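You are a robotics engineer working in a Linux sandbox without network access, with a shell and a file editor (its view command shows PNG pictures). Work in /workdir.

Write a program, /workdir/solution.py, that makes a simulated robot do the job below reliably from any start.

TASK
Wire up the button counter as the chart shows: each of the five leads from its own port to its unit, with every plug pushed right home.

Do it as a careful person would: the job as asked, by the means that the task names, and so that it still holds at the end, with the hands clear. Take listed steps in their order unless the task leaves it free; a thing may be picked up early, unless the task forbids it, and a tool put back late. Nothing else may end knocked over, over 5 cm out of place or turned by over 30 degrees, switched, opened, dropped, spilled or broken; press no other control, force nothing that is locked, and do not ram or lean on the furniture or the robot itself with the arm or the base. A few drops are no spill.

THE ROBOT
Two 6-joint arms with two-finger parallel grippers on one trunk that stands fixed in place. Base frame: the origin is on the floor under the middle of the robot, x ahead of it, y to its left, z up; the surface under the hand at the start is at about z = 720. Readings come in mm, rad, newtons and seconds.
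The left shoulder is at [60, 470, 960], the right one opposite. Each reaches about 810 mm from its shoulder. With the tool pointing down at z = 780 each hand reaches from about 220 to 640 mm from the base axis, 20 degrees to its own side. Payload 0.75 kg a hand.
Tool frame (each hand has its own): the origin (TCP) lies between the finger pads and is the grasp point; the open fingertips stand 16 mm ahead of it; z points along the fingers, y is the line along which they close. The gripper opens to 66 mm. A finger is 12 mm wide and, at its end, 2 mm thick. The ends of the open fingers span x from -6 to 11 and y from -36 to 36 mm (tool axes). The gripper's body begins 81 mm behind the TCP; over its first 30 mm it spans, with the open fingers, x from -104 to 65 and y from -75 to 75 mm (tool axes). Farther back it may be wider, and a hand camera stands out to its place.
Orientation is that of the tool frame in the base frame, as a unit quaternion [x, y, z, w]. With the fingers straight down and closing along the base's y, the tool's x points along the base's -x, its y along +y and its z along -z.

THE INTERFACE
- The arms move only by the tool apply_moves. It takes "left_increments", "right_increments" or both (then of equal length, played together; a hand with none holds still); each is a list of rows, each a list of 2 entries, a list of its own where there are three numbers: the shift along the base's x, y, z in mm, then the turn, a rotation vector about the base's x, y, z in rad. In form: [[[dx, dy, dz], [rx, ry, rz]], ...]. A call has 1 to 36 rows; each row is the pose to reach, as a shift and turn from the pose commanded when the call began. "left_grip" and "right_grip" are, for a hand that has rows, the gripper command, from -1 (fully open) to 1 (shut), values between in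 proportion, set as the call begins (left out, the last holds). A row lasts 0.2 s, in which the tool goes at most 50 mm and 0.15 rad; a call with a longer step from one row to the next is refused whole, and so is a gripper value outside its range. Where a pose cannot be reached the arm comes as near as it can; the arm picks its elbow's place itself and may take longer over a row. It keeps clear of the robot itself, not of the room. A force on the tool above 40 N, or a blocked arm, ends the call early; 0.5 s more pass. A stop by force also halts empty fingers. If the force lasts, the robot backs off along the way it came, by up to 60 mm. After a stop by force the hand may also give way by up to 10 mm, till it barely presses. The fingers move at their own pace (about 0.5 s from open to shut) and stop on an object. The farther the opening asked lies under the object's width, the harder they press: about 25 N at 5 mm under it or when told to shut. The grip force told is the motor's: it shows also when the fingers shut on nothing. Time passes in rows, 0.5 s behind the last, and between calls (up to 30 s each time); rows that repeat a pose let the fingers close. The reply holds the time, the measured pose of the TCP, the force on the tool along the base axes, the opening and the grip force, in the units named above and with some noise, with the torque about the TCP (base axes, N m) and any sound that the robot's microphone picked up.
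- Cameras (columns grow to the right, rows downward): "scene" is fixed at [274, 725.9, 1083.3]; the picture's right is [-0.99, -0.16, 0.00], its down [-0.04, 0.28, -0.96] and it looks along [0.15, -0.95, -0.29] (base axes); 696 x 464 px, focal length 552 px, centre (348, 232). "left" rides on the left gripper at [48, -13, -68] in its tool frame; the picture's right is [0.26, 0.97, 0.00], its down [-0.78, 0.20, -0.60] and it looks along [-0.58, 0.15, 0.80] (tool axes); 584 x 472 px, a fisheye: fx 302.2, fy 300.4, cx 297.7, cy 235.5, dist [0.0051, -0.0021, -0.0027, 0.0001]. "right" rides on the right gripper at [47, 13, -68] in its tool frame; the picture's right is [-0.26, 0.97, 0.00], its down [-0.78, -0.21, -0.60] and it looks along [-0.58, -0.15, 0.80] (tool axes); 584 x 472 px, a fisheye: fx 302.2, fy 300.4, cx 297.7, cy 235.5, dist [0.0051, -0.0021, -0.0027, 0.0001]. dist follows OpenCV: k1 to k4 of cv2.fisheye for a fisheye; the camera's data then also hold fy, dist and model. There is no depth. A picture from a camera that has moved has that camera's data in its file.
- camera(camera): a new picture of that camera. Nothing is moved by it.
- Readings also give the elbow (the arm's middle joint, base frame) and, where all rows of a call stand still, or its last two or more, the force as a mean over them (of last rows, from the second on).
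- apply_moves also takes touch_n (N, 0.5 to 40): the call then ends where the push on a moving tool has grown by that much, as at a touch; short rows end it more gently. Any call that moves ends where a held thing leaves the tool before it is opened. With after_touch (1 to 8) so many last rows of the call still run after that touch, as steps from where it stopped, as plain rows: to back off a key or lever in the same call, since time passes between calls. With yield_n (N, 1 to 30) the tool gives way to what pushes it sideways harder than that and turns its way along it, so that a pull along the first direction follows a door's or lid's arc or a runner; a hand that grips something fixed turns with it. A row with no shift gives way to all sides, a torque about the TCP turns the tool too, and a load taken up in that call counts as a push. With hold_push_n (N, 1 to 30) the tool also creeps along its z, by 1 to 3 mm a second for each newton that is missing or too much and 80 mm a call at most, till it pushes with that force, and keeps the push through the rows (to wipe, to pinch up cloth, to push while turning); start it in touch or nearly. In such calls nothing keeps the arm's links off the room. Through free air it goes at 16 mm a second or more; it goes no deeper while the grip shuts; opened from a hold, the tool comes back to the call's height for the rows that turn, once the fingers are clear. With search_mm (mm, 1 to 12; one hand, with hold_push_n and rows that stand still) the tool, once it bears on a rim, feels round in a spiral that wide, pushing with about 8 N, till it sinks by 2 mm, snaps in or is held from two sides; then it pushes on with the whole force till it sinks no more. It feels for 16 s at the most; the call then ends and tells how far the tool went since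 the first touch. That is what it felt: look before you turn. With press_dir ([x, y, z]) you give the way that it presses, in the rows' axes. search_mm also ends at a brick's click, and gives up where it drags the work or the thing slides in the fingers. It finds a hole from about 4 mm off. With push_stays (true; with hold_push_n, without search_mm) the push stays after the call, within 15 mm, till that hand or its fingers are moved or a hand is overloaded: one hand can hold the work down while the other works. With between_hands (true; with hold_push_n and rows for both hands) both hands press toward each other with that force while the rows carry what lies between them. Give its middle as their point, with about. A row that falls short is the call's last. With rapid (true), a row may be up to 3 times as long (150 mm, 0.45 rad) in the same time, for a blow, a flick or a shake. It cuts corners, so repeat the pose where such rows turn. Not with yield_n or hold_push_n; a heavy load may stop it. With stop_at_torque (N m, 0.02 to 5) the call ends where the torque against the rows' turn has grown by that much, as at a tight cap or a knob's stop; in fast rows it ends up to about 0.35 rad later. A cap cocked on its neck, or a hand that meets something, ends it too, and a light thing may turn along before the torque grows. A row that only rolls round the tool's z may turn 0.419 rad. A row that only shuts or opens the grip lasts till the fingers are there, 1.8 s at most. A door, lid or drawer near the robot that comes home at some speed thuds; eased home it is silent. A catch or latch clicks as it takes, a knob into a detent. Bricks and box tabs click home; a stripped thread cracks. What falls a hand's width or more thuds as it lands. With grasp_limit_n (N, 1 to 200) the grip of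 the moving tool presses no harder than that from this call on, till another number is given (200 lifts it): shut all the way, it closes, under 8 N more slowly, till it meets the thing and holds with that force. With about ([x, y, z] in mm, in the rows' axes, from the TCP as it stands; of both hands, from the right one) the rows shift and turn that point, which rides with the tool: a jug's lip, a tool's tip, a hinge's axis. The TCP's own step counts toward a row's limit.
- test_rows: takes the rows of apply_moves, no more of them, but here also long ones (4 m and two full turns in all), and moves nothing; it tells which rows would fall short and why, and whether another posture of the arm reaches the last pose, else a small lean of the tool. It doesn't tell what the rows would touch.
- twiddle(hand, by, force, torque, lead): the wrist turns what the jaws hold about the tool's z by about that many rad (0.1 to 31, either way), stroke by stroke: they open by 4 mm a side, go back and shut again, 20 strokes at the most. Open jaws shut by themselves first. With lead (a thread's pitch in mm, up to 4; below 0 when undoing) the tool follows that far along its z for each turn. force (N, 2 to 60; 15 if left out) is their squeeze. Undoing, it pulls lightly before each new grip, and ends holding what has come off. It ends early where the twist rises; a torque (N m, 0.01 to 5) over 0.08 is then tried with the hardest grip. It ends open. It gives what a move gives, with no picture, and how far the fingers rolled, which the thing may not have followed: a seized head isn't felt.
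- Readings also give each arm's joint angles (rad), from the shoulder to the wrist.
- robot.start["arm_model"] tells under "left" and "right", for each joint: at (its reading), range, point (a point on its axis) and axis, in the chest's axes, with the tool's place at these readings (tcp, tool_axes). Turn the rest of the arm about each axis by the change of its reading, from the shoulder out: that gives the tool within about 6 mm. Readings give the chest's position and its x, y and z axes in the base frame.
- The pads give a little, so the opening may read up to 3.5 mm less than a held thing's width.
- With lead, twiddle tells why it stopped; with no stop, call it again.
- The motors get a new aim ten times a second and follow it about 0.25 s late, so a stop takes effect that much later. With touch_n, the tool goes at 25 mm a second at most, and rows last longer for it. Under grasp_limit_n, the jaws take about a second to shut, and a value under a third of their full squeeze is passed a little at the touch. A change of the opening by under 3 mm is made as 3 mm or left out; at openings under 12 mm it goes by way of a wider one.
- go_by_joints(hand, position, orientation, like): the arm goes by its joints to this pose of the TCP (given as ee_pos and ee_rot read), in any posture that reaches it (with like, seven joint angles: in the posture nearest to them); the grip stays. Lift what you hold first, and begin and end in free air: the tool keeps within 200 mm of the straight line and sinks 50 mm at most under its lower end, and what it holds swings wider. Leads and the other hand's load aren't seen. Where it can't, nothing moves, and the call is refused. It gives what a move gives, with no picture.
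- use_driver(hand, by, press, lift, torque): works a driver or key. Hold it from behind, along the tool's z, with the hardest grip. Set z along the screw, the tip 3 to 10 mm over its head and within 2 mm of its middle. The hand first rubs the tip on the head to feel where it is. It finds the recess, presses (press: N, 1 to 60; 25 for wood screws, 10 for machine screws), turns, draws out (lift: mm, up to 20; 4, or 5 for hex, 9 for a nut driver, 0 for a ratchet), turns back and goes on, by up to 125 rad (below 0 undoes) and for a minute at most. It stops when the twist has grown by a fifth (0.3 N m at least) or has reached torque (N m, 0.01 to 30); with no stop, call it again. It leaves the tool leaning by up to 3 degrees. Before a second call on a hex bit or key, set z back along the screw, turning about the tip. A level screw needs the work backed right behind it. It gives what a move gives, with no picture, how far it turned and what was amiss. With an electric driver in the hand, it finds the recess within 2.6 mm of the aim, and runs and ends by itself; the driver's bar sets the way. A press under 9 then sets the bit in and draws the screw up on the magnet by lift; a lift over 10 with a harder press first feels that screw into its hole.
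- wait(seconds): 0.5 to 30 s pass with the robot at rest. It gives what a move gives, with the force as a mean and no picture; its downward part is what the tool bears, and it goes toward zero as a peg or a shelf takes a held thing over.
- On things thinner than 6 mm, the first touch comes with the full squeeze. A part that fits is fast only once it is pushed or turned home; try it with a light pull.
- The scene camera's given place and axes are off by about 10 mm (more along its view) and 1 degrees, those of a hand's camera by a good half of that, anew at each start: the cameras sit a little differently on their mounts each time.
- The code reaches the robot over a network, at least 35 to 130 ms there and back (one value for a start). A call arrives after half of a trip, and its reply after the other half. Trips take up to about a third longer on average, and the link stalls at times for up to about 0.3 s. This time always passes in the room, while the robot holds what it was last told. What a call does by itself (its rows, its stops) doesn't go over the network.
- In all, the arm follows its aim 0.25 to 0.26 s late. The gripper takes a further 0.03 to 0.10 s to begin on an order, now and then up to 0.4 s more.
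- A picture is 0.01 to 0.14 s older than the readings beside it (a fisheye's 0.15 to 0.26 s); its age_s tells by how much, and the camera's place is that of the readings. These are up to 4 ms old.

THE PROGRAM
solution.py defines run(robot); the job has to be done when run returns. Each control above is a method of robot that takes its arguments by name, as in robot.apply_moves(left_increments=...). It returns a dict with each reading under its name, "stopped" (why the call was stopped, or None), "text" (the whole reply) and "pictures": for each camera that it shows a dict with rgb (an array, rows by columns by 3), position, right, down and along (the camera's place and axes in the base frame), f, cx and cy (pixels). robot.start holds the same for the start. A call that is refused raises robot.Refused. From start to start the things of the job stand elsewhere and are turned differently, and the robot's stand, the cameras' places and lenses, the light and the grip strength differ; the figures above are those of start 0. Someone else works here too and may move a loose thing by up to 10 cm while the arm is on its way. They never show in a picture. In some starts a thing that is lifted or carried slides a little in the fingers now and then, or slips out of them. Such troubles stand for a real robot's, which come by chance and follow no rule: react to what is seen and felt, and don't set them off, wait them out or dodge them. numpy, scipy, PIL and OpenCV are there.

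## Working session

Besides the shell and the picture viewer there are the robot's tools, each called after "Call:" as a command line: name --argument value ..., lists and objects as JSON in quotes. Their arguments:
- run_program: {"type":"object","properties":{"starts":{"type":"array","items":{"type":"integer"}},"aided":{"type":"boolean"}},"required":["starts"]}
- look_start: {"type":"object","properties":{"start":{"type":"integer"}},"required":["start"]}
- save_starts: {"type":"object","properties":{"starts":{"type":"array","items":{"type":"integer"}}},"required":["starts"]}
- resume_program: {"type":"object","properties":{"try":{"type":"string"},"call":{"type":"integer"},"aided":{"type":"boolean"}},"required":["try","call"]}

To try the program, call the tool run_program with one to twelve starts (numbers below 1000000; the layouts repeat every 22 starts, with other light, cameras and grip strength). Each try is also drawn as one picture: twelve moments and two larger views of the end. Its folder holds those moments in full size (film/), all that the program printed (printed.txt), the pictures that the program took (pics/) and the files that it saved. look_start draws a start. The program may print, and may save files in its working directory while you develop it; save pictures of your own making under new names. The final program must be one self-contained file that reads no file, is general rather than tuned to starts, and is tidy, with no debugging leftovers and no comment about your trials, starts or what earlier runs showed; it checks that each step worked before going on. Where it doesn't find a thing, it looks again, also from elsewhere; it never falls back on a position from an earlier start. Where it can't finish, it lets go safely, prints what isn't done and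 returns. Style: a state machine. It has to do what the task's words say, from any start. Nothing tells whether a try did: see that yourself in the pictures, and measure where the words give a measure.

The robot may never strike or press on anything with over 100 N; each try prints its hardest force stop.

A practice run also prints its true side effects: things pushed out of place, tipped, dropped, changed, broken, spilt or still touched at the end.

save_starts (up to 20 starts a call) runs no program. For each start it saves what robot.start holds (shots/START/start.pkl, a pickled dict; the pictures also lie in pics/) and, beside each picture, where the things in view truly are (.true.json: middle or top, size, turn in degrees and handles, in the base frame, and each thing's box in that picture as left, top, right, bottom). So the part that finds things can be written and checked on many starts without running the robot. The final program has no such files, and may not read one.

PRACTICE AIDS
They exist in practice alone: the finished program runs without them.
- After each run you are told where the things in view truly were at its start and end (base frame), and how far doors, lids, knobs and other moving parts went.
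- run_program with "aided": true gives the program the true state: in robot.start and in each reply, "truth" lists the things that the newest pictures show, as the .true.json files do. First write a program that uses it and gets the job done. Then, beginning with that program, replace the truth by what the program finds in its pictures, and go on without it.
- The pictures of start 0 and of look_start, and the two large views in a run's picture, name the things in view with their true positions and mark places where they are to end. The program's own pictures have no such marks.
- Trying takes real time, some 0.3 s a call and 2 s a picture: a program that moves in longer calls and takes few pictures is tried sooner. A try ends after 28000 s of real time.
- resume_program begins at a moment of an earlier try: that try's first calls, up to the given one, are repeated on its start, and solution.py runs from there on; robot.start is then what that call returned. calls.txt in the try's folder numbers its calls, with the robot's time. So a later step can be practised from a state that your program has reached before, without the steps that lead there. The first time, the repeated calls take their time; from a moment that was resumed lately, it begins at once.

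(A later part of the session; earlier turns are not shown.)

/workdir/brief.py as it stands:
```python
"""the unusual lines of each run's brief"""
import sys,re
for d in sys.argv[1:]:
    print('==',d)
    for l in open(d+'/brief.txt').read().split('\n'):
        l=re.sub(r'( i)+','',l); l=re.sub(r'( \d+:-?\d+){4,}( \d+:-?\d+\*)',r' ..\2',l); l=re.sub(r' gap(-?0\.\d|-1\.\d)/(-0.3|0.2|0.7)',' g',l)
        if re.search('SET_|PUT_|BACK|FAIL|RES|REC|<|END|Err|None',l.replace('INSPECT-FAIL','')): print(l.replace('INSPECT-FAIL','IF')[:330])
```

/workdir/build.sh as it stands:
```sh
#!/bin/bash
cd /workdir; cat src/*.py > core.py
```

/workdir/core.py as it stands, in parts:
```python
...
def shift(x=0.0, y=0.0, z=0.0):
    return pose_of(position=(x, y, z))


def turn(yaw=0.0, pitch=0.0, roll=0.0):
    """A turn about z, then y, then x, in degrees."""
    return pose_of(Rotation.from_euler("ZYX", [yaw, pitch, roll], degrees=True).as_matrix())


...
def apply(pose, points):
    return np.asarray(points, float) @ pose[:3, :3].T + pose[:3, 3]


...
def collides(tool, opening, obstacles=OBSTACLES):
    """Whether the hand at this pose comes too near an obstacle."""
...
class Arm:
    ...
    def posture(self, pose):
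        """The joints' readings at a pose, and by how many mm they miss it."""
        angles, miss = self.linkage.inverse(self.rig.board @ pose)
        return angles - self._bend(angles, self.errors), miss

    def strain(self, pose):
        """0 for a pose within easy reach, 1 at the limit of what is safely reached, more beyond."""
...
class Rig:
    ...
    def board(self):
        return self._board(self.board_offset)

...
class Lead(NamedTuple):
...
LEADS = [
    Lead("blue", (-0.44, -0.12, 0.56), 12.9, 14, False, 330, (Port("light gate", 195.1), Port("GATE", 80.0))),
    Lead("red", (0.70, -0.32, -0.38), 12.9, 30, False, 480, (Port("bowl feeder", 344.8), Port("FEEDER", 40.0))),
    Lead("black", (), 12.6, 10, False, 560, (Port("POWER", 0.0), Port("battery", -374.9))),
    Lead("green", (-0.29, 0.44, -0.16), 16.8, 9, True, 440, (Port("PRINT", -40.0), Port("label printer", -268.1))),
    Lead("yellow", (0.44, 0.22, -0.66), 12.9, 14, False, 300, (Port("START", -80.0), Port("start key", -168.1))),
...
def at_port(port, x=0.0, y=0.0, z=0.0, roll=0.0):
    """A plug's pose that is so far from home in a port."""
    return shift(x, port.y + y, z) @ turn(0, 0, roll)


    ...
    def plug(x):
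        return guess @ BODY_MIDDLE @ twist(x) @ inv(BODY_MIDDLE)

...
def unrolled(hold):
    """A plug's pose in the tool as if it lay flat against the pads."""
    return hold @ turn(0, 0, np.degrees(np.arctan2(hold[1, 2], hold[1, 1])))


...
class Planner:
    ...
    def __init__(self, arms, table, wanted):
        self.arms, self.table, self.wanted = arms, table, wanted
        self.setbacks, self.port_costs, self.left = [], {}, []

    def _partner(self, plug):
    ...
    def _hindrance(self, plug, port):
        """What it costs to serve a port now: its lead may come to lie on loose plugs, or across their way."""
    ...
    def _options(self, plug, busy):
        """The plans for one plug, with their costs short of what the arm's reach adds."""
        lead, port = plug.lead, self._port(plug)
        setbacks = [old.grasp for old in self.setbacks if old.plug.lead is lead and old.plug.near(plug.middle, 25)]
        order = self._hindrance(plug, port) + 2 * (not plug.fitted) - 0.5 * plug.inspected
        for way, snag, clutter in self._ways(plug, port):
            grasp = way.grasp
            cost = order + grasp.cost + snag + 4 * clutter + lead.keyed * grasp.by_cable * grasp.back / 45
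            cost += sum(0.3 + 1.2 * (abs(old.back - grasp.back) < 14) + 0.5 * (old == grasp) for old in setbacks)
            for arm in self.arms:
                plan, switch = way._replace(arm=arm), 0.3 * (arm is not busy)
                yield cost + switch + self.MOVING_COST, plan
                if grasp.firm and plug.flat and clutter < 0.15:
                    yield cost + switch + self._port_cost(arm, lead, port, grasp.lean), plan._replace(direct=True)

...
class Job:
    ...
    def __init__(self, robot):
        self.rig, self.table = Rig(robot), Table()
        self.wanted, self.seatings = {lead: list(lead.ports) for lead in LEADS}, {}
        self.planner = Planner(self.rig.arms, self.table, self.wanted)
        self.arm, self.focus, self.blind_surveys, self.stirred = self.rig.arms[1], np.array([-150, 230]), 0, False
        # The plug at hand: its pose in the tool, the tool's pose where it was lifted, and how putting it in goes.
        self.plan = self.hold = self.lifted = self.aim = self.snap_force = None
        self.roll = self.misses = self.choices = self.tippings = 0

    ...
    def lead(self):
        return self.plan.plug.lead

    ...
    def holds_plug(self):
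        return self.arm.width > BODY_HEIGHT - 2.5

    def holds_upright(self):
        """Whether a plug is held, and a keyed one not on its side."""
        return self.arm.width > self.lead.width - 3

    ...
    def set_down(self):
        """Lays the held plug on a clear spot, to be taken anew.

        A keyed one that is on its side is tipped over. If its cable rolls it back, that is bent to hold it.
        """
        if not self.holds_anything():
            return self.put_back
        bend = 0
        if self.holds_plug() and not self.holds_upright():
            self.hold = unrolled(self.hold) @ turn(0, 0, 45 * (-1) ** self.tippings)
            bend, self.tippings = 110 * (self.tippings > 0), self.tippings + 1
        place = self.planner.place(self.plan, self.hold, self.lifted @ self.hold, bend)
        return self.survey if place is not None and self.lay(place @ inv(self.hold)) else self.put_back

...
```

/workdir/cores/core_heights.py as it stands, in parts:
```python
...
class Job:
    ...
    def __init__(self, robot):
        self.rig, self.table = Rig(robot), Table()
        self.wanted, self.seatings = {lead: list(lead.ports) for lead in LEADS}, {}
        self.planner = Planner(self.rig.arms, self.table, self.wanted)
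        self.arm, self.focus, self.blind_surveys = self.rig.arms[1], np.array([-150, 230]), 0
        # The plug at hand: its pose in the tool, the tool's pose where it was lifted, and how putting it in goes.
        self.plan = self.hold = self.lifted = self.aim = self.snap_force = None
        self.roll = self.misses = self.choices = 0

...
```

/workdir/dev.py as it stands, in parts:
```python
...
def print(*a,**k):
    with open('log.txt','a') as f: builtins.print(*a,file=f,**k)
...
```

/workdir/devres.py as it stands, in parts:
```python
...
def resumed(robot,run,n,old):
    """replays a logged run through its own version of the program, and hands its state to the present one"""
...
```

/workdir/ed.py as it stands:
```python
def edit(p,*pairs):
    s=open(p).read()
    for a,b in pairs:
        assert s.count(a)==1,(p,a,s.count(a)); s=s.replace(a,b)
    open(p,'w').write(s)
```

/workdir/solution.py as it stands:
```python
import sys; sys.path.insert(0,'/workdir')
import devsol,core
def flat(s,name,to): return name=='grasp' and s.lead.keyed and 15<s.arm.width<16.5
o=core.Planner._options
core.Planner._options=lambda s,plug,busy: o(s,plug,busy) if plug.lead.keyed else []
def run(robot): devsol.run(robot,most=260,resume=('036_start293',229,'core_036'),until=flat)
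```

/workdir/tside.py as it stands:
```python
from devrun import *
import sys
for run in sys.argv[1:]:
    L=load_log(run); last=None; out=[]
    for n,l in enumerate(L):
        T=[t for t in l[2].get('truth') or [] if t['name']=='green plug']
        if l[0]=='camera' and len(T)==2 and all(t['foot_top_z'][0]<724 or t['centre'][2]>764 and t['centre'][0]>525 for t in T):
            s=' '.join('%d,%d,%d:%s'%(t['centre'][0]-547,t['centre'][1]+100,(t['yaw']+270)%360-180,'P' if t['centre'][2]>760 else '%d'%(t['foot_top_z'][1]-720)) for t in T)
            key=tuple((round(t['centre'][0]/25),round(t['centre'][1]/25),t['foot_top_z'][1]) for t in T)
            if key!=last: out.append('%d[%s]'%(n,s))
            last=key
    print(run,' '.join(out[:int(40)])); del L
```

```bash
cd /workdir && python - <<'E'
from ed import edit
edit('src/e_plan.py',
("""        self.setbacks, self.port_costs, self.left = [], {}, []
""","""        # The plans that failed, the places that plugs were moved from, and the ports whose plug lay on its side.
        self.setbacks, self.left, self.tipped, self.port_costs = [], [], [], {}
"""),
("""        order = self._hindrance(plug, port) + 2 * (not plug.fitted) - 0.5 * plug.inspected
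""","""        order = self._hindrance(plug, port) + 2 * (not plug.fitted) + 2 * self.tipped.count(port) - 0.5 * plug.inspected
"""))
edit('src/f_job.py',
("""        bend = 0
        if self.holds_plug() and not self.holds_upright():
            self.hold = unrolled(self.hold) @ turn(0, 0, 45 * (-1) ** self.tippings)
            bend, self.tippings = 110 * (self.tippings > 0), self.tippings + 1
""","""        bend, tipped = 0, self.planner.tipped
        if self.holds_plug() and not self.holds_upright():
            self.hold = unrolled(self.hold) @ turn(0, 0, 45 * (-1) ** tipped.count(self.plan.port))
            bend = 110 * bool(tipped)
            tipped.append(self.plan.port)
"""),
("self.roll = self.misses = self.choices = self.tippings = 0","self.roll = self.misses = self.choices = 0"))
E
./build.sh; awk 'length>120' core.py; cp core.py cores/core_053.py; printf "import sys; sys.path.insert(0,'/workdir')\nfrom devsol import run\n" > solution.py; python -c "import core"; df -h /workdir | tail -1
```

```text
/dev/vda        252G  5.0G   77G   7% /
```

Call:
run_program --starts '[337,359,381,334,340,350,342,348]' --aided true

```text
start 337: the program ran to its end; ended at 1046 s after 683 calls; force stops 0; side effects: none; picture: runs/053_start337/film.png
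truly, at the start (base frame, mm): blue lead middle [447.0, 65.0, 722.0]; blue plug middle [451.0, 251.0, 726.0], turned -1.0 degrees; blue plug middle [443.0, -121.0, 726.0], turned 178.0 degrees; red lead middle [423.0, -22.0, 723.0]; red plug middle [416.0, 251.0, 726.0], turned 3.0 degrees; red plug middle [408.0, -295.0, 726.0], turned 177.0 degrees; black lead middle [427.0, -228.0, 722.0]; black plug middle [398.0, 73.0, 726.0], turned 5.0 degrees; black plug middle [444.0, -530.0, 726.0], turned -176.0 degrees; green lead middle [465.0, -183.0, 723.0]; green plug middle [507.0, 56.0, 726.0], turned -7.0 degrees; green plug middle [423.0, -422.0, 726.0], turned 166.0 degrees; yellow lead middle [501.0, -230.0, 723.0]; yellow plug middle [475.0, -56.0, 727.0], turned 14.0 degrees; yellow plug middle [516.0, -405.0, 726.0], turned -174.0 degrees; new sieve middle [387.0, 390.0, 733.0], turned -90.0 degrees
truly, at the end (base frame, mm): blue lead middle [449.0, 14.0, 742.0]; blue plug middle [533.0, 95.0, 766.0], turned -90.0 degrees; blue plug middle [533.0, -20.0, 766.0], turned -90.0 degrees; red lead middle [461.0, 53.0, 738.0]; red plug middle [541.0, 245.0, 766.0], turned -90.0 degrees; red plug middle [541.0, -60.0, 766.0], turned -90.0 degrees; black lead middle [440.0, -243.0, 735.0]; black plug middle [531.0, -100.0, 766.0], turned -90.0 degrees; black plug middle [531.0, -475.0, 766.0], turned -90.0 degrees; green lead middle [440.0, -207.0, 742.0]; green plug middle [530.0, -140.0, 766.0], turned -90.0 degrees; green plug middle [530.0, -368.0, 766.0], turned -90.0 degrees; yellow lead middle [451.0, -185.0, 771.0]; yellow plug middle [533.0, -180.0, 766.0], turned -89.0 degrees; yellow plug middle [533.0, -268.0, 766.0], turned -90.0 degrees; new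 sieve middle [387.0, 390.0, 733.0], turned -90.0 degrees
All five leads are plugged in.

start 359: the program ran to its end; ended at 2360 s after 1502 calls; force stops 1, the hardest at 40 N; side effects: none; picture: runs/053_start359/film.png
truly, at the start (base frame, mm): blue lead middle [447.0, 65.0, 722.0]; blue plug middle [451.0, 251.0, 726.0], turned -1.0 degrees; blue plug middle [443.0, -121.0, 726.0], turned 178.0 degrees; red lead middle [423.0, -22.0, 723.0]; red plug middle [416.0, 251.0, 726.0], turned 3.0 degrees; red plug middle [408.0, -295.0, 726.0], turned 177.0 degrees; black lead middle [427.0, -228.0, 722.0]; black plug middle [398.0, 73.0, 726.0], turned 5.0 degrees; black plug middle [444.0, -530.0, 726.0], turned -176.0 degrees; green lead middle [465.0, -183.0, 723.0]; green plug middle [507.0, 56.0, 726.0], turned -7.0 degrees; green plug middle [423.0, -422.0, 726.0], turned 166.0 degrees; yellow lead middle [501.0, -230.0, 723.0]; yellow plug middle [475.0, -56.0, 727.0], turned 14.0 degrees; yellow plug middle [516.0, -405.0, 726.0], turned -174.0 degrees; new sieve middle [387.0, 390.0, 733.0], turned -90.0 degrees
truly, at the end (base frame, mm): blue lead middle [435.0, 39.0, 743.0]; blue plug middle [533.0, 95.0, 766.0], turned -90.0 degrees; blue plug middle [533.0, -20.0, 766.0], turned -90.0 degrees; red lead middle [468.0, 35.0, 756.0]; red plug middle [541.0, 245.0, 766.0], turned 115.0 degrees; red plug middle [541.0, -60.0, 766.0], turned -90.0 degrees; black lead middle [447.0, -251.0, 740.0]; black plug middle [531.0, -100.0, 766.0], turned -90.0 degrees; black plug middle [531.0, -475.0, 766.0], turned -90.0 degrees; green lead middle [402.0, -195.0, 743.0]; green plug middle [530.0, -140.0, 766.0], turned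 -90.0 degrees; green plug middle [386.0, -237.0, 729.0], turned 9.0 degrees; yellow lead middle [466.0, -186.0, 744.0]; yellow plug middle [533.0, -180.0, 766.0], turned -90.0 degrees; yellow plug middle [533.0, -268.0, 766.0], turned -90.0 degrees; new sieve middle [387.0, 390.0, 733.0], turned -90.0 degrees
Not pushed home: red lead at FEEDER, green lead at label printer

start 381: the program ran to its end; ended at 870 s after 554 calls; force stops 0; side effects: none; picture: runs/053_start381/film.png
truly, at the start (base frame, mm): blue lead middle [447.0, 65.0, 722.0]; blue plug middle [451.0, 251.0, 726.0], turned -1.0 degrees; blue plug middle [443.0, -121.0, 726.0], turned 178.0 degrees; red lead middle [423.0, -22.0, 723.0]; red plug middle [416.0, 252.0, 726.0], turned 3.0 degrees; red plug middle [408.0, -295.0, 726.0], turned 177.0 degrees; black lead middle [427.0, -228.0, 722.0]; black plug middle [398.0, 73.0, 726.0], turned 5.0 degrees; black plug middle [444.0, -530.0, 726.0], turned -176.0 degrees; green lead middle [465.0, -183.0, 723.0]; green plug middle [507.0, 56.0, 726.0], turned -7.0 degrees; green plug middle [423.0, -422.0, 726.0], turned 166.0 degrees; yellow lead middle [501.0, -230.0, 723.0]; yellow plug middle [475.0, -56.0, 727.0], turned 14.0 degrees; yellow plug middle [516.0, -405.0, 726.0], turned -174.0 degrees; new sieve middle [387.0, 390.0, 733.0], turned -90.0 degrees
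truly, at the end (base frame, mm): blue lead middle [440.0, 7.0, 761.0]; blue plug middle [533.0, 95.0, 766.0], turned -90.0 degrees; blue plug middle [533.0, -20.0, 766.0], turned -90.0 degrees; red lead middle [424.0, 69.0, 740.0]; red plug middle [541.0, 245.0, 766.0], turned 124.0 degrees; red plug middle [541.0, -60.0, 766.0], turned -90.0 degrees; black lead middle [444.0, -254.0, 735.0]; black plug middle [530.0, -99.0, 766.0], turned 37.0 degrees; black plug middle [531.0, -475.0, 766.0], turned -90.0 degrees; green lead middle [425.0, -252.0, 742.0]; green plug middle [530.0, -140.0, 766.0], turned -90.0 degrees; green plug middle [530.0, -368.0, 766.0], turned -88.0 degrees; yellow lead middle [438.0, -217.0, 750.0]; yellow plug middle [533.0, -180.0, 766.0], turned -90.0 degrees; yellow plug middle [533.0, -268.0, 766.0], turned -90.0 degrees; new sieve middle [387.0, 390.0, 733.0], turned -90.0 degrees
All five leads are plugged in.

start 334: the program ran to its end; ended at 1041 s after 687 calls; force stops 0; side effects: none; picture: runs/053_start334/film.png
truly, at the start (base frame, mm): blue lead middle [432.0, 71.0, 722.0]; blue plug middle [424.0, 256.0, 726.0], turned 0.0 degrees; blue plug middle [446.0, -115.0, 726.0], turned -176.0 degrees; red lead middle [391.0, -28.0, 722.0]; red plug middle [391.0, 244.0, 726.0], turned 5.0 degrees; red plug middle [425.0, -295.0, 726.0], turned -160.0 degrees; black lead middle [351.0, -190.0, 722.0]; black plug middle [289.0, 107.0, 726.0], turned 12.0 degrees; black plug middle [413.0, -488.0, 726.0], turned -168.0 degrees; green lead middle [439.0, -153.0, 726.0]; green plug middle [411.0, 85.0, 729.0], turned 20.0 degrees; green plug middle [447.0, -394.0, 726.0], turned -175.0 degrees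; yellow lead middle [517.0, -250.0, 722.0]; yellow plug middle [517.0, -74.0, 726.0], turned 0.0 degrees; yellow plug middle [517.0, -426.0, 726.0], turned -180.0 degrees; new sieve middle [387.0, 390.0, 733.0], turned -90.0 degrees
truly, at the end (base frame, mm): blue lead middle [438.0, 18.0, 747.0]; blue plug middle [533.0, 95.0, 766.0], turned -90.0 degrees; blue plug middle [533.0, -20.0, 766.0], turned -90.0 degrees; red lead middle [414.0, 91.0, 740.0]; red plug middle [541.0, 245.0, 766.0], turned -90.0 degrees; red plug middle [541.0, -60.0, 766.0], turned -90.0 degrees; black lead middle [404.0, -289.0, 737.0]; black plug middle [531.0, -100.0, 766.0], turned -91.0 degrees; black plug middle [531.0, -475.0, 766.0], turned -90.0 degrees; green lead middle [413.0, -254.0, 742.0]; green plug middle [530.0, -140.0, 766.0], turned -89.0 degrees; green plug middle [530.0, -368.0, 766.0], turned -90.0 degrees; yellow lead middle [439.0, -208.0, 751.0]; yellow plug middle [533.0, -180.0, 766.0], turned -90.0 degrees; yellow plug middle [533.0, -268.0, 766.0], turned -90.0 degrees; new sieve middle [387.0, 390.0, 733.0], turned -90.0 degrees
All five leads are plugged in.

start 340: the program ran to its end; ended at 873 s after 566 calls; force stops 0; side effects: none; picture: runs/053_start340/film.png
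truly, at the start (base frame, mm): blue lead middle [395.0, 4.0, 722.0]; blue plug middle [412.0, 190.0, 726.0], turned -5.0 degrees; blue plug middle [377.0, -181.0, 726.0], turned 175.0 degrees; red lead middle [268.0, 30.0, 723.0]; red plug middle [235.0, 302.0, 726.0], turned 8.0 degrees; red plug middle [276.0, -242.0, 726.0], turned 171.0 degrees; black lead middle [299.0, -180.0, 724.0]; black plug middle [274.0, 120.0, 726.0], turned 9.0 degrees; black plug middle [341.0, -480.0, 726.0], turned -173.0 degrees; green lead middle [323.0, -82.0, 722.0]; green plug middle [357.0, 158.0, 726.0], turned -7.0 degrees; green plug middle [291.0, -323.0, 726.0], turned 179.0 degrees; yellow lead middle [407.0, -203.0, 722.0]; yellow plug middle [442.0, -31.0, 726.0], turned -12.0 degrees; yellow plug middle [371.0, -375.0, 726.0], turned 168.0 degrees
truly, at the end (base frame, mm): blue lead middle [390.0, 68.0, 742.0]; blue plug middle [483.0, 145.0, 766.0], turned -90.0 degrees; blue plug middle [483.0, 30.0, 766.0], turned -91.0 degrees; red lead middle [395.0, 111.0, 747.0]; red plug middle [491.0, 295.0, 766.0], turned -90.0 degrees; red plug middle [491.0, -10.0, 766.0], turned -90.0 degrees; black lead middle [414.0, -185.0, 741.0]; black plug middle [480.0, -49.0, 765.0], turned -92.0 degrees; black plug middle [480.0, -425.0, 766.0], turned -91.0 degrees; green lead middle [396.0, -154.0, 740.0]; green plug middle [480.0, -89.0, 765.0], turned -93.0 degrees; green plug middle [480.0, -318.0, 766.0], turned -90.0 degrees; yellow lead middle [387.0, -173.0, 748.0]; yellow plug middle [483.0, -130.0, 766.0], turned -90.0 degrees; yellow plug middle [483.0, -218.0, 766.0], turned -90.0 degrees; new sieve middle [337.0, 440.0, 733.0], turned -90.0 degrees
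All five leads are plugged in.

start 350: the program ran to its end; ended at 808 s after 524 calls; force stops 0; side effects: none; picture: runs/053_start350/film.png
truly, at the start (base frame, mm): blue lead middle [472.0, 73.0, 722.0]; blue plug middle [489.0, 258.0, 726.0], turned -4.0 degrees; blue plug middle [433.0, -108.0, 726.0], turned 159.0 degrees; red lead middle [414.0, -1.0, 722.0]; red plug middle [398.0, 273.0, 726.0], turned 4.0 degrees; red plug middle [405.0, -274.0, 726.0], turned 172.0 degrees; black lead middle [322.0, -154.0, 722.0]; black plug middle [305.0, 149.0, 726.0], turned 3.0 degrees; black plug middle [340.0, -457.0, 726.0], turned -177.0 degrees; green lead middle [469.0, -131.0, 722.0]; green plug middle [510.0, 109.0, 726.0], turned -10.0 degrees; green plug middle [422.0, -370.0, 726.0], turned 168.0 degrees; yellow lead middle [469.0, -118.0, 724.0]; yellow plug middle [454.0, 58.0, 726.0], turned 1.0 degrees; yellow plug middle [470.0, -294.0, 726.0], turned -177.0 degrees
truly, at the end (base frame, mm): blue lead middle [438.0, 99.0, 742.0]; blue plug middle [533.0, 145.0, 766.0], turned -90.0 degrees; blue plug middle [533.0, 30.0, 766.0], turned -89.0 degrees; red lead middle [465.0, 87.0, 751.0]; red plug middle [541.0, 295.0, 766.0], turned -89.0 degrees; red plug middle [541.0, -10.0, 766.0], turned -90.0 degrees; black lead middle [405.0, -238.0, 735.0]; black plug middle [531.0, -50.0, 766.0], turned -91.0 degrees; black plug middle [531.0, -425.0, 766.0], turned -90.0 degrees; green lead middle [461.0, -174.0, 739.0]; green plug middle [530.0, -90.0, 766.0], turned -90.0 degrees; green plug middle [530.0, -318.0, 766.0], turned -90.0 degrees; yellow lead middle [467.0, -129.0, 745.0]; yellow plug middle [533.0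, -130.0, 766.0], turned -91.0 degrees; yellow plug middle [533.0, -218.0, 766.0], turned -91.0 degrees; new sieve middle [387.0, 440.0, 733.0], turned -90.0 degrees
All five leads are plugged in.

start 342: the program ran to its end; ended at 706 s after 465 calls; force stops 0; side effects: none; picture: runs/053_start342/film.png
truly, at the start (base frame, mm): blue lead middle [460.0, 49.0, 722.0]; blue plug middle [460.0, 235.0, 726.0], turned 0.0 degrees; blue plug middle [459.0, -137.0, 726.0], turned 179.0 degrees; red lead middle [369.0, -75.0, 723.0]; red plug middle [332.0, 188.0, 726.0], turned -11.0 degrees; red plug middle [404.0, -340.0, 726.0], turned 175.0 degrees; black lead middle [357.0, -106.0, 722.0]; black plug middle [384.0, 197.0, 726.0], turned -5.0 degrees; black plug middle [329.0, -408.0, 726.0], turned 175.0 degrees; green lead middle [465.0, -198.0, 722.0]; green plug middle [512.0, 41.0, 726.0], turned -11.0 degrees; green plug middle [418.0, -437.0, 726.0], turned 169.0 degrees; yellow lead middle [503.0, -217.0, 722.0]; yellow plug middle [504.0, -41.0, 726.0], turned -2.0 degrees; yellow plug middle [503.0, -393.0, 726.0], turned -180.0 degrees
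truly, at the end (base frame, mm): blue lead middle [453.0, 7.0, 742.0]; blue plug middle [533.0, 95.0, 766.0], turned -90.0 degrees; blue plug middle [533.0, -20.0, 766.0], turned -90.0 degrees; red lead middle [438.0, 73.0, 738.0]; red plug middle [541.0, 245.0, 766.0], turned -90.0 degrees; red plug middle [541.0, -60.0, 766.0], turned -90.0 degrees; black lead middle [402.0, -287.0, 738.0]; black plug middle [531.0, -100.0, 766.0], turned -91.0 degrees; black plug middle [531.0, -475.0, 766.0], turned -90.0 degrees; green lead middle [460.0, -192.0, 750.0]; green plug middle [530.0, -139.0, 766.0], turned -92.0 degrees; green plug middle [530.0, -367.0, 766.0], turned -92.0 degrees; yellow lead middle [438.0, -213.0, 756.0]; yellow plug middle [533.0, -180.0, 766.0], turned -90.0 degrees; yellow plug middle [533.0, -268.0, 766.0], turned -90.0 degrees; new sieve middle [387.0, 390.0, 733.0], turned -90.0 degrees
All five leads are plugged in.

start 348: the program ran to its end; ended at 939 s after 638 calls; force stops 0; side effects: none; picture: runs/053_start348/film.png
truly, at the start (base frame, mm): blue lead middle [506.0, 5.0, 722.0]; blue plug middle [507.0, 191.0, 726.0], turned 0.0 degrees; blue plug middle [509.0, -181.0, 726.0], turned -180.0 degrees; red lead middle [330.0, -12.0, 722.0]; red plug middle [301.0, 261.0, 726.0], turned 6.0 degrees; red plug middle [356.0, -285.0, 726.0], turned -176.0 degrees; black lead middle [365.0, -214.0, 722.0]; black plug middle [362.0, 90.0, 726.0], turned 0.0 degrees; black plug middle [367.0, -518.0, 726.0], turned -180.0 degrees; green lead middle [467.0, -154.0, 722.0]; green plug middle [467.0, 88.0, 726.0], turned 9.0 degrees; green plug middle [433.0, -394.0, 726.0], turned 174.0 degrees; yellow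 lead middle [447.0, -113.0, 724.0]; yellow plug middle [408.0, 59.0, 726.0], turned 13.0 degrees; yellow plug middle [494.0, -282.0, 726.0], turned -162.0 degrees
truly, at the end (base frame, mm): blue lead middle [436.0, 26.0, 748.0]; blue plug middle [533.0, 95.0, 766.0], turned -106.0 degrees; blue plug middle [533.0, -20.0, 766.0], turned -90.0 degrees; red lead middle [427.0, 64.0, 741.0]; red plug middle [541.0, 245.0, 766.0], turned -90.0 degrees; red plug middle [541.0, -60.0, 766.0], turned -90.0 degrees; black lead middle [405.0, -287.0, 737.0]; black plug middle [531.0, -100.0, 766.0], turned -90.0 degrees; black plug middle [531.0, -475.0, 766.0], turned -90.0 degrees; green lead middle [413.0, -254.0, 741.0]; green plug middle [530.0, -140.0, 766.0], turned -90.0 degrees; green plug middle [530.0, -368.0, 766.0], turned -90.0 degrees; yellow lead middle [438.0, -222.0, 748.0]; yellow plug middle [533.0, -180.0, 766.0], turned -90.0 degrees; yellow plug middle [533.0, -268.0, 766.0], turned -90.0 degrees; new sieve middle [387.0, 390.0, 733.0], turned -90.0 degrees
All five leads are plugged in.
```

```bash
cd /workdir; python brief.py runs/053_* | cut -c1-260
```

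```text
== runs/053_start334
  35 yel(-31,23,90) r(15,11,-20,0,0.7)>START: w11.9 SET_DOWN
 300 blu(-80,-43,-49) r(62,18,0,0,-0.3)s68 move: w2.6 SET_DOWN
 357 gre(-137,138,79) l(5,4,0,0,5.2) move: w15.8 DRAPED368 PUT_BACK
 379 red(-140,-105,-81) r(15,4,0,0,5.2) move: w11.9 DRAPED390 PUT_BACK
 398 red(-140,-104,-81) r(15,26)>FEEDER: w12.2 DRAPED410 PUT_BACK
 421 gre(-134,135,72) r(11,26)>PRINT: w15.8 DRAPED433 PUT_BACK
 442 gre(-137,131,77) r(11,34)>PRINT: w15.8 DRAPED454 PUT_BACK
 507 red(-139,-93,-87) r(86,4,0,0,-0.3)s105 move: w3.0 SET_DOWN
 559 check g w11.9 RESEAT 13:12 16:12 16:12 g
 575 check g w15.8 RESEAT 16:10 19:10 19:11 g
 590 check g w11.9 RESEAT 10:16 13:16 13:16 g
 605 check g w11.9 RESEAT 13:15 16:15 16:16 g
 620 check g g w11.9 RESEAT 8:11 11:11 11:11 g
 637 check g g w11.9 RESEAT 10:16 13:16 13:16 g
 654 check gap2.3/-0.3 w11.9 RESEAT 10:14 13:14 16:15 16:15 gap2.4/-0.3
 671 check g w11.9 RESEAT 10:30 13:31 13:31 g
END calls 687 cpu 62 wall 1446 missing []
== runs/053_start337
  39 yel(-30,-304,-83) r(15,18,15,0,0.7)>start k: w12.0 SET_DOWN
 103 gre(-39,157,83) r(15,34,-15,0,0.7) move: w16.5 SET_DOWN
 442 red(-164,-116,-109) r(20,4,0,0,5.2)s52 move: w12.0 <455 blocked> PUT_BACK
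 463 red(-145,-64,-99) r(15,4,0,0,5.2) move: w12.0 DRAPED475 PUT_BACK
 483 red(-146,-70,-96) r(15,11,0,0,5.2) move: w12.2 PUT_BACK
 545 check g w12.0 RESEAT 10:11 13:11 13:11 g
 561 check g w16.0 RESEAT 10:10 13:11 13:11 g
 576 check g w12.0 RESEAT 10:14 13:15 13:15 g
 591 check g w12.0 RESEAT 10:15 13:15 13:15 g
 606 check gap1.0/1.2 w16.0 RESEAT 13:14 g
 619 check g w12.0 RESEAT 13:12 16:13 16:13 g
 634 check g g w12.0 RESEAT 10:16 13:16 13:16 g
 651 check gap2.0/-0.3 w12.0 RESEAT 10:13 13:13 13:13 gap1.2/-0.3
 667 check g w12.0 RESEAT 10:31 13:32 13:32 g
END calls 683 cpu 68 wall 1646 missing []
== runs/053_start340
 341 bla(-199,157,108) r(15,26,-10,0,0.7)>POWER: GRASP-FAIL
 384 red(-179,-112,-110) r(5,18,-10,0,0.7) move: w12.2 SET_DOWN
 405 red(-204,-74,-101) r(15,18,-10,0,0.7) move: w15.9 SET_DOWN
 424 red(-207,-63,-109) r(15,18,-10,0,0.7)>FEEDER: APPROACH-FAIL
 517 check g gap1.7/0.2 w15.9 RESEAT 16:12 19:12 19:13 g
 535 check g g g g g gap1.1/-0.3 w11.8 RESEAT 10:14 13:14 13:14 g
END calls 566 cpu 62 wall 1380 missing []
== runs/053_start342
 109 gre(-33,143,78) r(15,34,-15,0,0.7) move: w16.0 SET_DOWN
END calls 465 cpu 47 wall 1020 missing []
== runs/053_start348
 187 gre(-114,-295,-95) r(15,18)>label p: w15.7 DRAPED199 PUT_BACK
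 211 gre(-116,-295,-96) r(15,11)>label p: w15.7 DRAPED222 PUT_BACK
 343 gre(-116,-299,-92) r(15,4)>label p: w15.7 DRAPED355 PUT_BACK
 409 gre(-107,143,75) l(5,4,0,0,5.2) move: w0.0 GRASP-FAIL IF
 423 gre(-122,119,76) r(15,26) move: w15.7 h.98 4:3 7:4 8:5 10:10* 10:10 g CHOOSE-FAIL
 474 blu(-29,352,69)? l(122,4,0,0,-0.3)s109 move: w1.8 SET_DOWN
 527 check g w11.9 RESEAT 10:13 13:13 13:13 g
 543 check g g w11.9 RESEAT 10:17 13:18 13:18 gapNone/-0.3
 560 check g w11.9 RESEAT 10:15 13:16 13:16 g
 575 check g g w11.9 RESEAT 13:11 16:12 16:12 g
 592 check g w11.9 RESEAT g
 604 check g w11.9 RESEAT 10:16 13:16 13:16 g
 619 check g g w11.9 RESEAT 10:31 13:31 13:31 g
END calls 638 cpu 62 wall 1240 missing []
== runs/053_start350
  35 bla(-241,198,92) r(15,34,-10,0,0.7)>POWER: w11.8 SET_DOWN
 132 gre(-37,160,79) l(15,4,-15,0,0.7) move: w16.7 SET_DOWN
 264 yel(-105,101,87) r(20,34)>START: w12.0 h.67 4:-3 7:-3 8:-3 BACK_OFF h.63 4:-2 7:3 8:7 10:11* 10:12 g
 383 bla(-199,-475,-87) r(15,18)>battery: w11.8 h.57 4:2 7:4 8:6 10:8* 10:10 gapNone/-0.3
 423 blu(-91,-103,-87)? l(194,18,0,0,-0.3)s110 move: w2.4 SET_DOWN
 488 check gapNone/-0.3 w11.8 RESEAT 10:11 13:11 13:11 g
END calls 524 cpu 63 wall 1253 missing []
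== runs/053_start359
 111 gre(-42,159,81) l(15,4,-15,0,0.7) move: w16.8 SET_DOWN
 137 check MISSED-FAIL ['start key'] g
 171 yel(-67,75,78) r(15,18,-15,0,0.7)>START: w11.8 SET_DOWN
 192 yel(-189,57,105) r(15,18)>START: w12.0 h.83 4:3 7:4 8:3 11:3 14:4 10:4 13:4 16:4 16:4 16:4 BACK_OFF h.76 .. 16:18* 16:18 g
 283 gre(-136,-355,-92) r(15,11)>label p: w10.7 SET_DOWN
 344 check MISSED-FAIL ['start key'] g
 470 gre(-168,-345,-114) r(15,11)>label p: w10.7 SET_DOWN
 492 gre(-165,-325,26) r(15,4,10,0,0.7)>label p: w18.5 SET_DOWN
 511 gre(-228,-335,-13) r(15,4,-10,0,0.7)>label p: w10.9 SET_DOWN
 532 gre(-152,-289,62) r(15,4)>label p: w10.9 SET_DOWN
 552 gre(-193,-330,10) r(15,4,10,0,0.7)>label p: w10.9 SET_DOWN
 571 gre(-224,-295,48) r(15,4,10,0,0.7)>label p: w10.9 SET_DOWN
 592 gre(-244,-295,21) r(15,4,10,0,0.7)>label p: w10.9 SET_DOWN
 613 gre(-260,-272,36) r(15,4,10,0,0.7)>label p: w10.7 SET_DOWN
 634 gre(-252,-286,19) r(15,4,-15,0,0.7)>label p: <641 force> w10.9 GRASP-FAIL
 645 gre(-250,-289,16) r(15,4,-10,0,0.7)>label p: w10.7 SET_DOWN
 664 gre(-222,-267,73) r(15,11,10,0,0.7)>label p: w10.9 SET_DOWN
 685 gre(-265,-272,19) r(15,4,-10,0,0.7)>label p: w10.9 SET_DOWN
 706 gre(-267,-271,26) r(15,4,15,0,0.7)>label p: w10.9 SET_DOWN
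 727 gre(-266,-271,11) r(15,4,-10,0,0.7)>label p: w10.7 SET_DOWN
 748 gre(-264,-268,33) r(15,4,10,0,0.7)>label p: w10.9 SET_DOWN
 769 gre(-253,-284,24) r(15,4,15,0,0.7) move: w10.9 SET_DOWN
 790 gre(-270,-266,27) r(15,4,15,0,0.7)>label p: w10.9 SET_DOWN
 811 gre(-266,-275,14) r(15,4,-10,0,0.7)>label p: w10.9 SET_DOWN
 830 gre(-209,-299,57) r(15,11,10,0,0.7)>label p: w10.7 SET_DOWN
 849 gre(-195,-346,0) r(15,4,-10,0,0.7)>label p: APPROACH-FAIL
 855 gre(-185,-342,1) r(15,4)>label p: w10.9 SET_DOWN
 874 gre(-251,-253,48) r(15,4,10,0,0.7)>label p: w10.9 SET_DOWN
 895 gre(-249,-242,-12) r(15,11,-10,0,0.7)>label p: w10.9 SET_DOWN
 914 gre(-230,-235,54) r(15,4,10,0,0.7)>label p: w10.9 SET_DOWN
 935 gre(-254,-213,-12) r(15,11,-10,0,0.7)>label p: w10.9 SET_DOWN
 954 gre(-259,-189,42) r(15,4,10,0,0.7)>label p: w10.9 SET_DOWN IF IF IF IF IF
1013 gre(-225,-122,-98) r(15,11,-10,0,0.7)>label p: APPROACH-FAIL IF IF IF
1043 gre(-237,-146,24) r(15,4)>label p: APPROACH-FAIL
1049 gre(-219,-131,-129) r(110,4,0,0,-0.3)s81 move: w2.7 <1064 blocked> SET_DOWN PUT_BACK
1078 gre(-223,74,-122) r(15,4,15,0,0.7)>label p: w17.4 SET_DOWN
1100 gre(-106,29,-55) r(15,18,10,0,0.7) move: w18.9 SET_DOWN
1119 gre(-162,9,-41) r(15,11)>label p: w10.7 SET_DOWN
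1138 gre(-179,-23,18) r(15,11)>label p: w10.9 SET_DOWN
1159 gre(-164,-75,0) r(15,11)>label p: w10.7 SET_DOWN
1179 gre(-197,-58,40) r(15,4)>label p: w10.9 SET_DOWN
1199 gre(-149,-45,16) r(15,11)>label p: w10.7 SET_DOWN
1218 gre(-197,-91,47) r(15,4)>label p: w10.9 DRAPED1229 PUT_BACK
1237 gre(-188,-105,0) r(15,11)>label p: w10.7 SET_DOWN
1257 gre(-227,-101,-64) r(110,18,0,0,-0.3) move: w2.1 SET_DOWN
1280 gre(-293,35,-161) r(50,18,0,0,-0.3) move: w7.1 SET_DOWN
1304 gre(-173,-14,-29) r(15,11)>label p: w10.7 SET_DOWN
1323 gre(-195,-5,44) r(15,11)>label p: w10.7 SET_DOWN
1344 gre(-192,-5,14) r(15,11)>label p: w10.9 SET_DOWN
1363 gre(-209,-16,59) r(15,11)>label p: w10.7 SET_DOWN
1384 gre(-172,-103,29) r(15,4)>label p: w10.9 SET_DOWN
1405 gre(-152,-127,80) r(15,4,0,0,5.2) move: w10.7 SET_DOWN
1426 check gap1.4/0.7 w12.0 RESEAT 13:14 g
1439 check gap1.4/-0.3 w12.0 RESEAT 10:15 13:15 13:15 g
1454 check g w12.0 RESEAT 16:16 19:16 19:16 gap1.1/-0.3
1469 check g w16.0 RESEAT 10:10 13:10 13:11 g
1484 check g w12.0 RESEAT 13:12 16:12 16:12 g
END calls 1502 cpu 207 wall 3861 missing ['FEEDER', 'label printer']
== runs/053_start381
  66 gre(-38,158,83) l(11,4,-15,0,0.7) move: w15.8 SET_DOWN
 392 bla(-148,167,92) r(20,34)>POWER: w11.9 h.57 SET_DOWN
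 418 bla(-175,117,59) r(26,18) move: w10.9 SET_DOWN
 440 bla(-178,114,72) r(50,18,0,0,-0.3) move: w2.0 SET_DOWN
 506 check g g g g gap1.0/0.2 w15.8 RESEAT 13:11 16:11 16:11 g
 529 check g g g gap1.0/-0.3 w11.9 RESEAT 10:15 13:15 13:15 g
END calls 554 cpu 60 wall 1250 missing []
```

View /workdir/runs/053_start359/film.png

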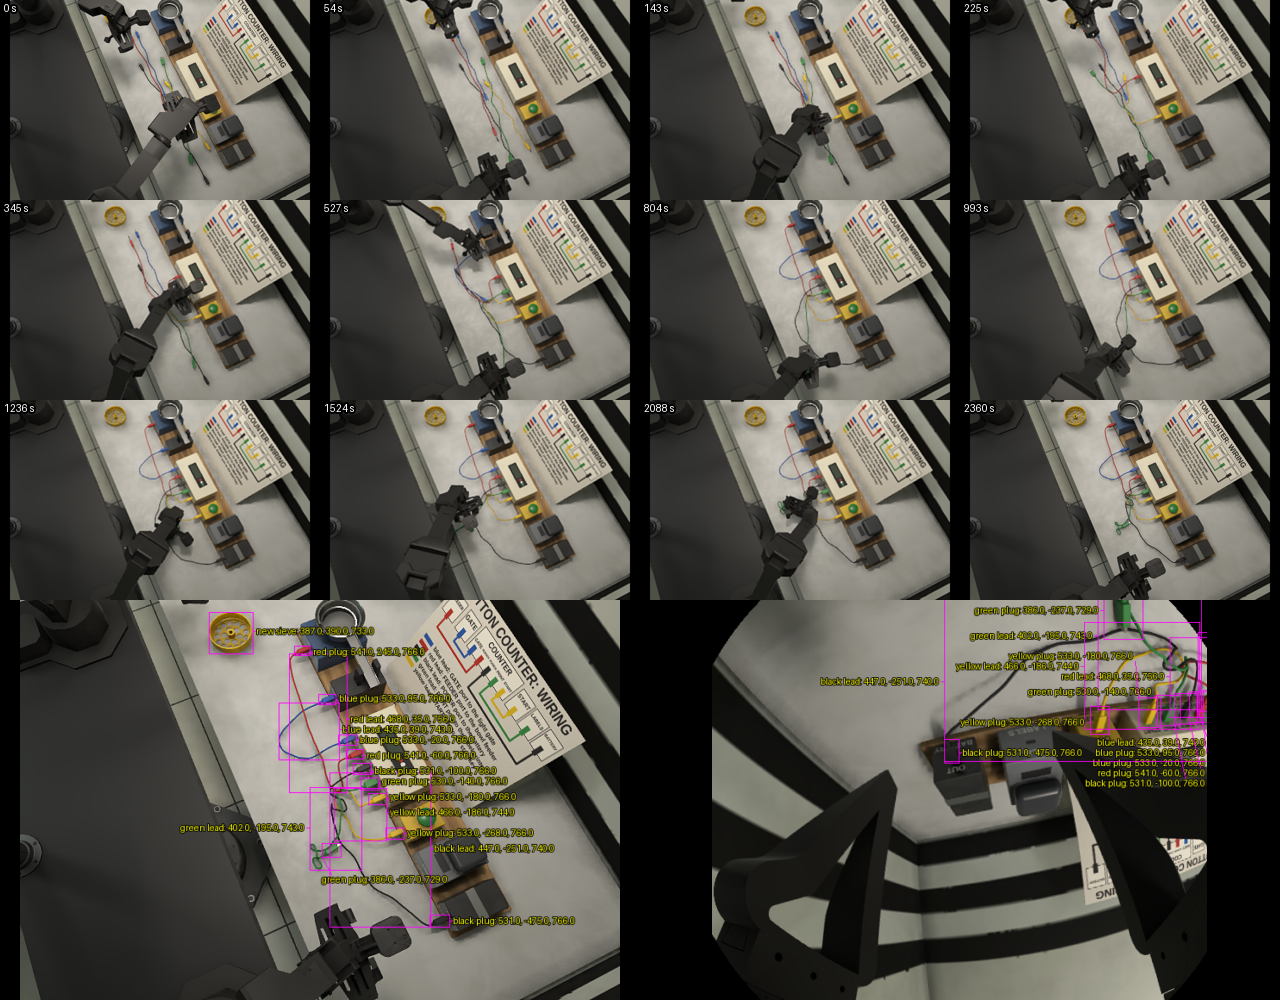

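```bash
cd /workdir && python tside.py 053_start359 | cut -c1-900; grep -n 'gre(\|yel(' runs/053_start359/brief.txt | head -12 | cut -c1-150; cat > tboot.py <<'E'
from devres import *
j,_=resumed(None,'036_start271',205,'core_036'); lead=LEADS[3]
print(j.rig.arms[0].linkage.range.round(2).tolist())
for bx,by in product((497,547),(-50,-100,-150)):
  j.rig.board_offset[:2]=[bx-520,by+70]
  port=lead.ports[0]; out=[]
  for a in j.rig.arms:
    for way,flip in product((1,-1),(0,180)):
      for r2 in (45,55,65):
        best=(np.inf,)
        for lean in range(-40,71,10):
            T=at_port(port)@shift(-39)@turn(0,0,way*r2)@turn(flip,180-lean)@shift(z=-13)
            if collides(T,6): continue
            s=a.strain(T)
            if s<best[0]: best=(round(s,2),lean,a.posture(T)[0][3:].round(1).tolist(),round(np.linalg.norm(apply(a.rig.board@T,a.linkage.wrist)-a.linkage.points[1])))
        if best[0]<1.3: out.append((a.side[0],way*r2,flip,*map(str,best)))
  print('board',bx,by)
  for o in out: print('    ',*o)
E
python tboot.py
```

```text
053_start359 3[-40,156,83:12 -124,-322,-104:13] 128[-201,160,104:12 -125,-313,-98:13] 167[-17,-40,0:P -119,-331,-98:20] 188[-17,-40,0:P -121,-342,-102:20] 203[-17,-40,0:P -121,-338,124:17] 279[-17,-40,0:P -137,-361,92:17] 300[-17,-40,0:P -184,-380,73:17] 404[-17,-40,0:P -168,-346,135:17] 488[-17,-40,-1:P -166,-326,-144:24] 509[-17,-40,-1:P -219,-333,168:20] 528[-17,-39,-1:P -153,-291,-117:20] 550[-17,-39,-1:P -189,-328,-169:20] 569[-17,-39,-2:P -222,-296,-132:18] 588[-17,-39,-2:P -245,-296,-158:19] 609[-17,-39,-2:P -261,-274,-144:19] 630[-17,-39,-2:P -254,-286,-161:17] 645[-17,-39,-2:P -253,-289,-162:17] 662[-17,-39,-2:P -221,-269,-106:17] 681[-17,-39,-2:P -266,-272,-160:17] 702[-17,-39,-2:P -269,-273,-152:19] 723[-17,-39,-2:P -267,-271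,-167:17] 744[-17,-39,-2:P -265,-271,-146:19] 765[-17,-39,-2:P -254,-286,-153:17] 786[-17,-39,-2:P -273,-268,-152:19] 807[-17,-39,-2:P -268,-271,-162:17] 
2:  37 yel(-30,-304,-83) r(15,18,15,0,0.7)>start k: w12.0 h.80 4:4 7:6 10:10 10:12 10:14 10:15* 10:16 gap0.1/-0.3 i i
4: 111 gre(-42,159,81) l(15,4,-15,0,0.7) move: w16.8 SET_DOWN
6: 139 gre(-200,160,103) r(15,26)>PRINT: w15.8 h.93 4:3 7:4 8:5 10:8 10:10* 10:10 gap-0.9/0.2 i
7: 171 yel(-67,75,78) r(15,18,-15,0,0.7)>START: w11.8 SET_DOWN i
8: 192 yel(-189,57,105) r(15,18)>START: w12.0 h.83 4:3 7:4 8:3 11:3 14:4 10:4 13:4 16:4 16:4 16:4 BACK_OFF h.76 4:3 7:4 8:11 10:12 13:14 13:14 16:18* 
10: 283 gre(-136,-355,-92) r(15,11)>label p: w10.7 SET_DOWN i
16: 470 gre(-168,-345,-114) r(15,11)>label p: w10.7 SET_DOWN i
17: 492 gre(-165,-325,26) r(15,4,10,0,0.7)>label p: w18.5 SET_DOWN
18: 511 gre(-228,-335,-13) r(15,4,-10,0,0.7)>label p: w10.9 SET_DOWN i
19: 532 gre(-152,-289,62) r(15,4)>label p: w10.9 SET_DOWN
20: 552 gre(-193,-330,10) r(15,4,10,0,0.7)>label p: w10.9 SET_DOWN
21: 571 gre(-224,-295,48) r(15,4,10,0,0.7)>label p: w10.9 SET_DOWN i
[[-3.05, 3.05], [-1.82, 1.22], [0.03, 3.11], [-3.05, 3.05], [-1.83, 2.2], [-3.05, 3.05]]
board 497 -50
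     r 45 0 1.21 20 [2.0, 0.4, -1.2] 408
     r -45 0 0.86 70 [-1.6, 1.3, 1.6] 497
     r -55 0 1.01 70 [-1.6, 1.3, 1.4] 507
     r -65 0 1.15 70 [-1.6, 1.4, 1.3] 516
     r -45 180 1.16 -40 [-1.0, 1.4, -2.1] 566
     l -45 0 0.73 10 [0.9, 0.4, 0.2] 550
     l -55 0 0.74 10 [1.5, 0.4, -0.4] 536
     l -45 180 0.97 -40 [-1.9, 0.3, -0.0] 522
board 497 -100
     r 45 0 1.18 20 [2.0, 0.5, -1.3] 380
     r -45 0 0.53 60 [-1.5, 1.2, 1.6] 475
     r -55 0 0.72 70 [-1.7, 1.3, 1.6] 465
     r -65 0 0.86 70 [-1.7, 1.4, 1.4] 474
     r -45 180 0.66 -40 [-1.1, 1.3, -1.9] 523
     r -55 180 0.99 -40 [-1.1, 1.5, -2.0] 542
     l -45 0 1.09 20 [0.3, 0.3, 0.8] 573
     l -55 0 1.22 10 [1.2, 0.4, 0.1] 573
     l -45 180 1.13 -40 [-1.3, 0.3, -0.6] 565
     l -55 180 1.23 -40 [-2.0, 0.3, 0.2] 553
board 497 -150
     r 45 0 1.07 20 [1.9, 0.5, -1.4] 358
     r -45 0 0.25 50 [-1.4, 1.2, 1.5] 456
     r -55 0 0.47 60 [-1.6, 1.3, 1.6] 447
     r -65 0 0.67 60 [-1.6, 1.4, 1.4] 460
     r -45 180 0.3 -40 [-1.2, 1.2, -1.8] 481
     r -55 180 0.6 -40 [-1.2, 1.4, -1.9] 500
     r -65 180 0.91 -40 [-1.2, 1.5, -2.0] 518
board 547 -50
     r 45 0 0.65 20 [1.7, 0.4, -0.9] 448
     r -45 0 1.04 70 [-1.7, 1.2, 1.5] 519
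     r -55 0 1.19 70 [-1.7, 1.3, 1.4] 529
     l -45 0 0.97 20 [0.6, 0.3, 0.5] 565
     l -55 0 1.0 20 [1.5, 0.2, -0.4] 552
     l -45 180 1.23 -40 [-1.6, 0.2, -0.4] 549
board 547 -100
     r 45 0 0.71 20 [1.7, 0.5, -1.0] 424
     r -45 0 0.71 60 [-1.5, 1.2, 1.5] 499
     r -55 0 0.87 70 [-1.7, 1.2, 1.5] 488
     r -65 0 1.0 70 [-1.7, 1.3, 1.3] 497
     r -45 180 0.94 -40 [-1.1, 1.3, -2.0] 550
board 547 -150
     r 45 0 0.67 20 [1.7, 0.5, -1.1] 404
     r -45 0 0.44 50 [-1.4, 1.1, 1.4] 483
     r -55 0 0.62 60 [-1.6, 1.2, 1.5] 473
     r -65 0 0.82 60 [-1.6, 1.3, 1.3] 485
     r -45 180 0.53 -40 [-1.2, 1.2, -1.9] 510
     r -55 180 0.85 -40 [-1.2, 1.4, -2.0] 528
     r -65 180 1.17 -40 [-1.3, 1.5, -2.2] 545
```

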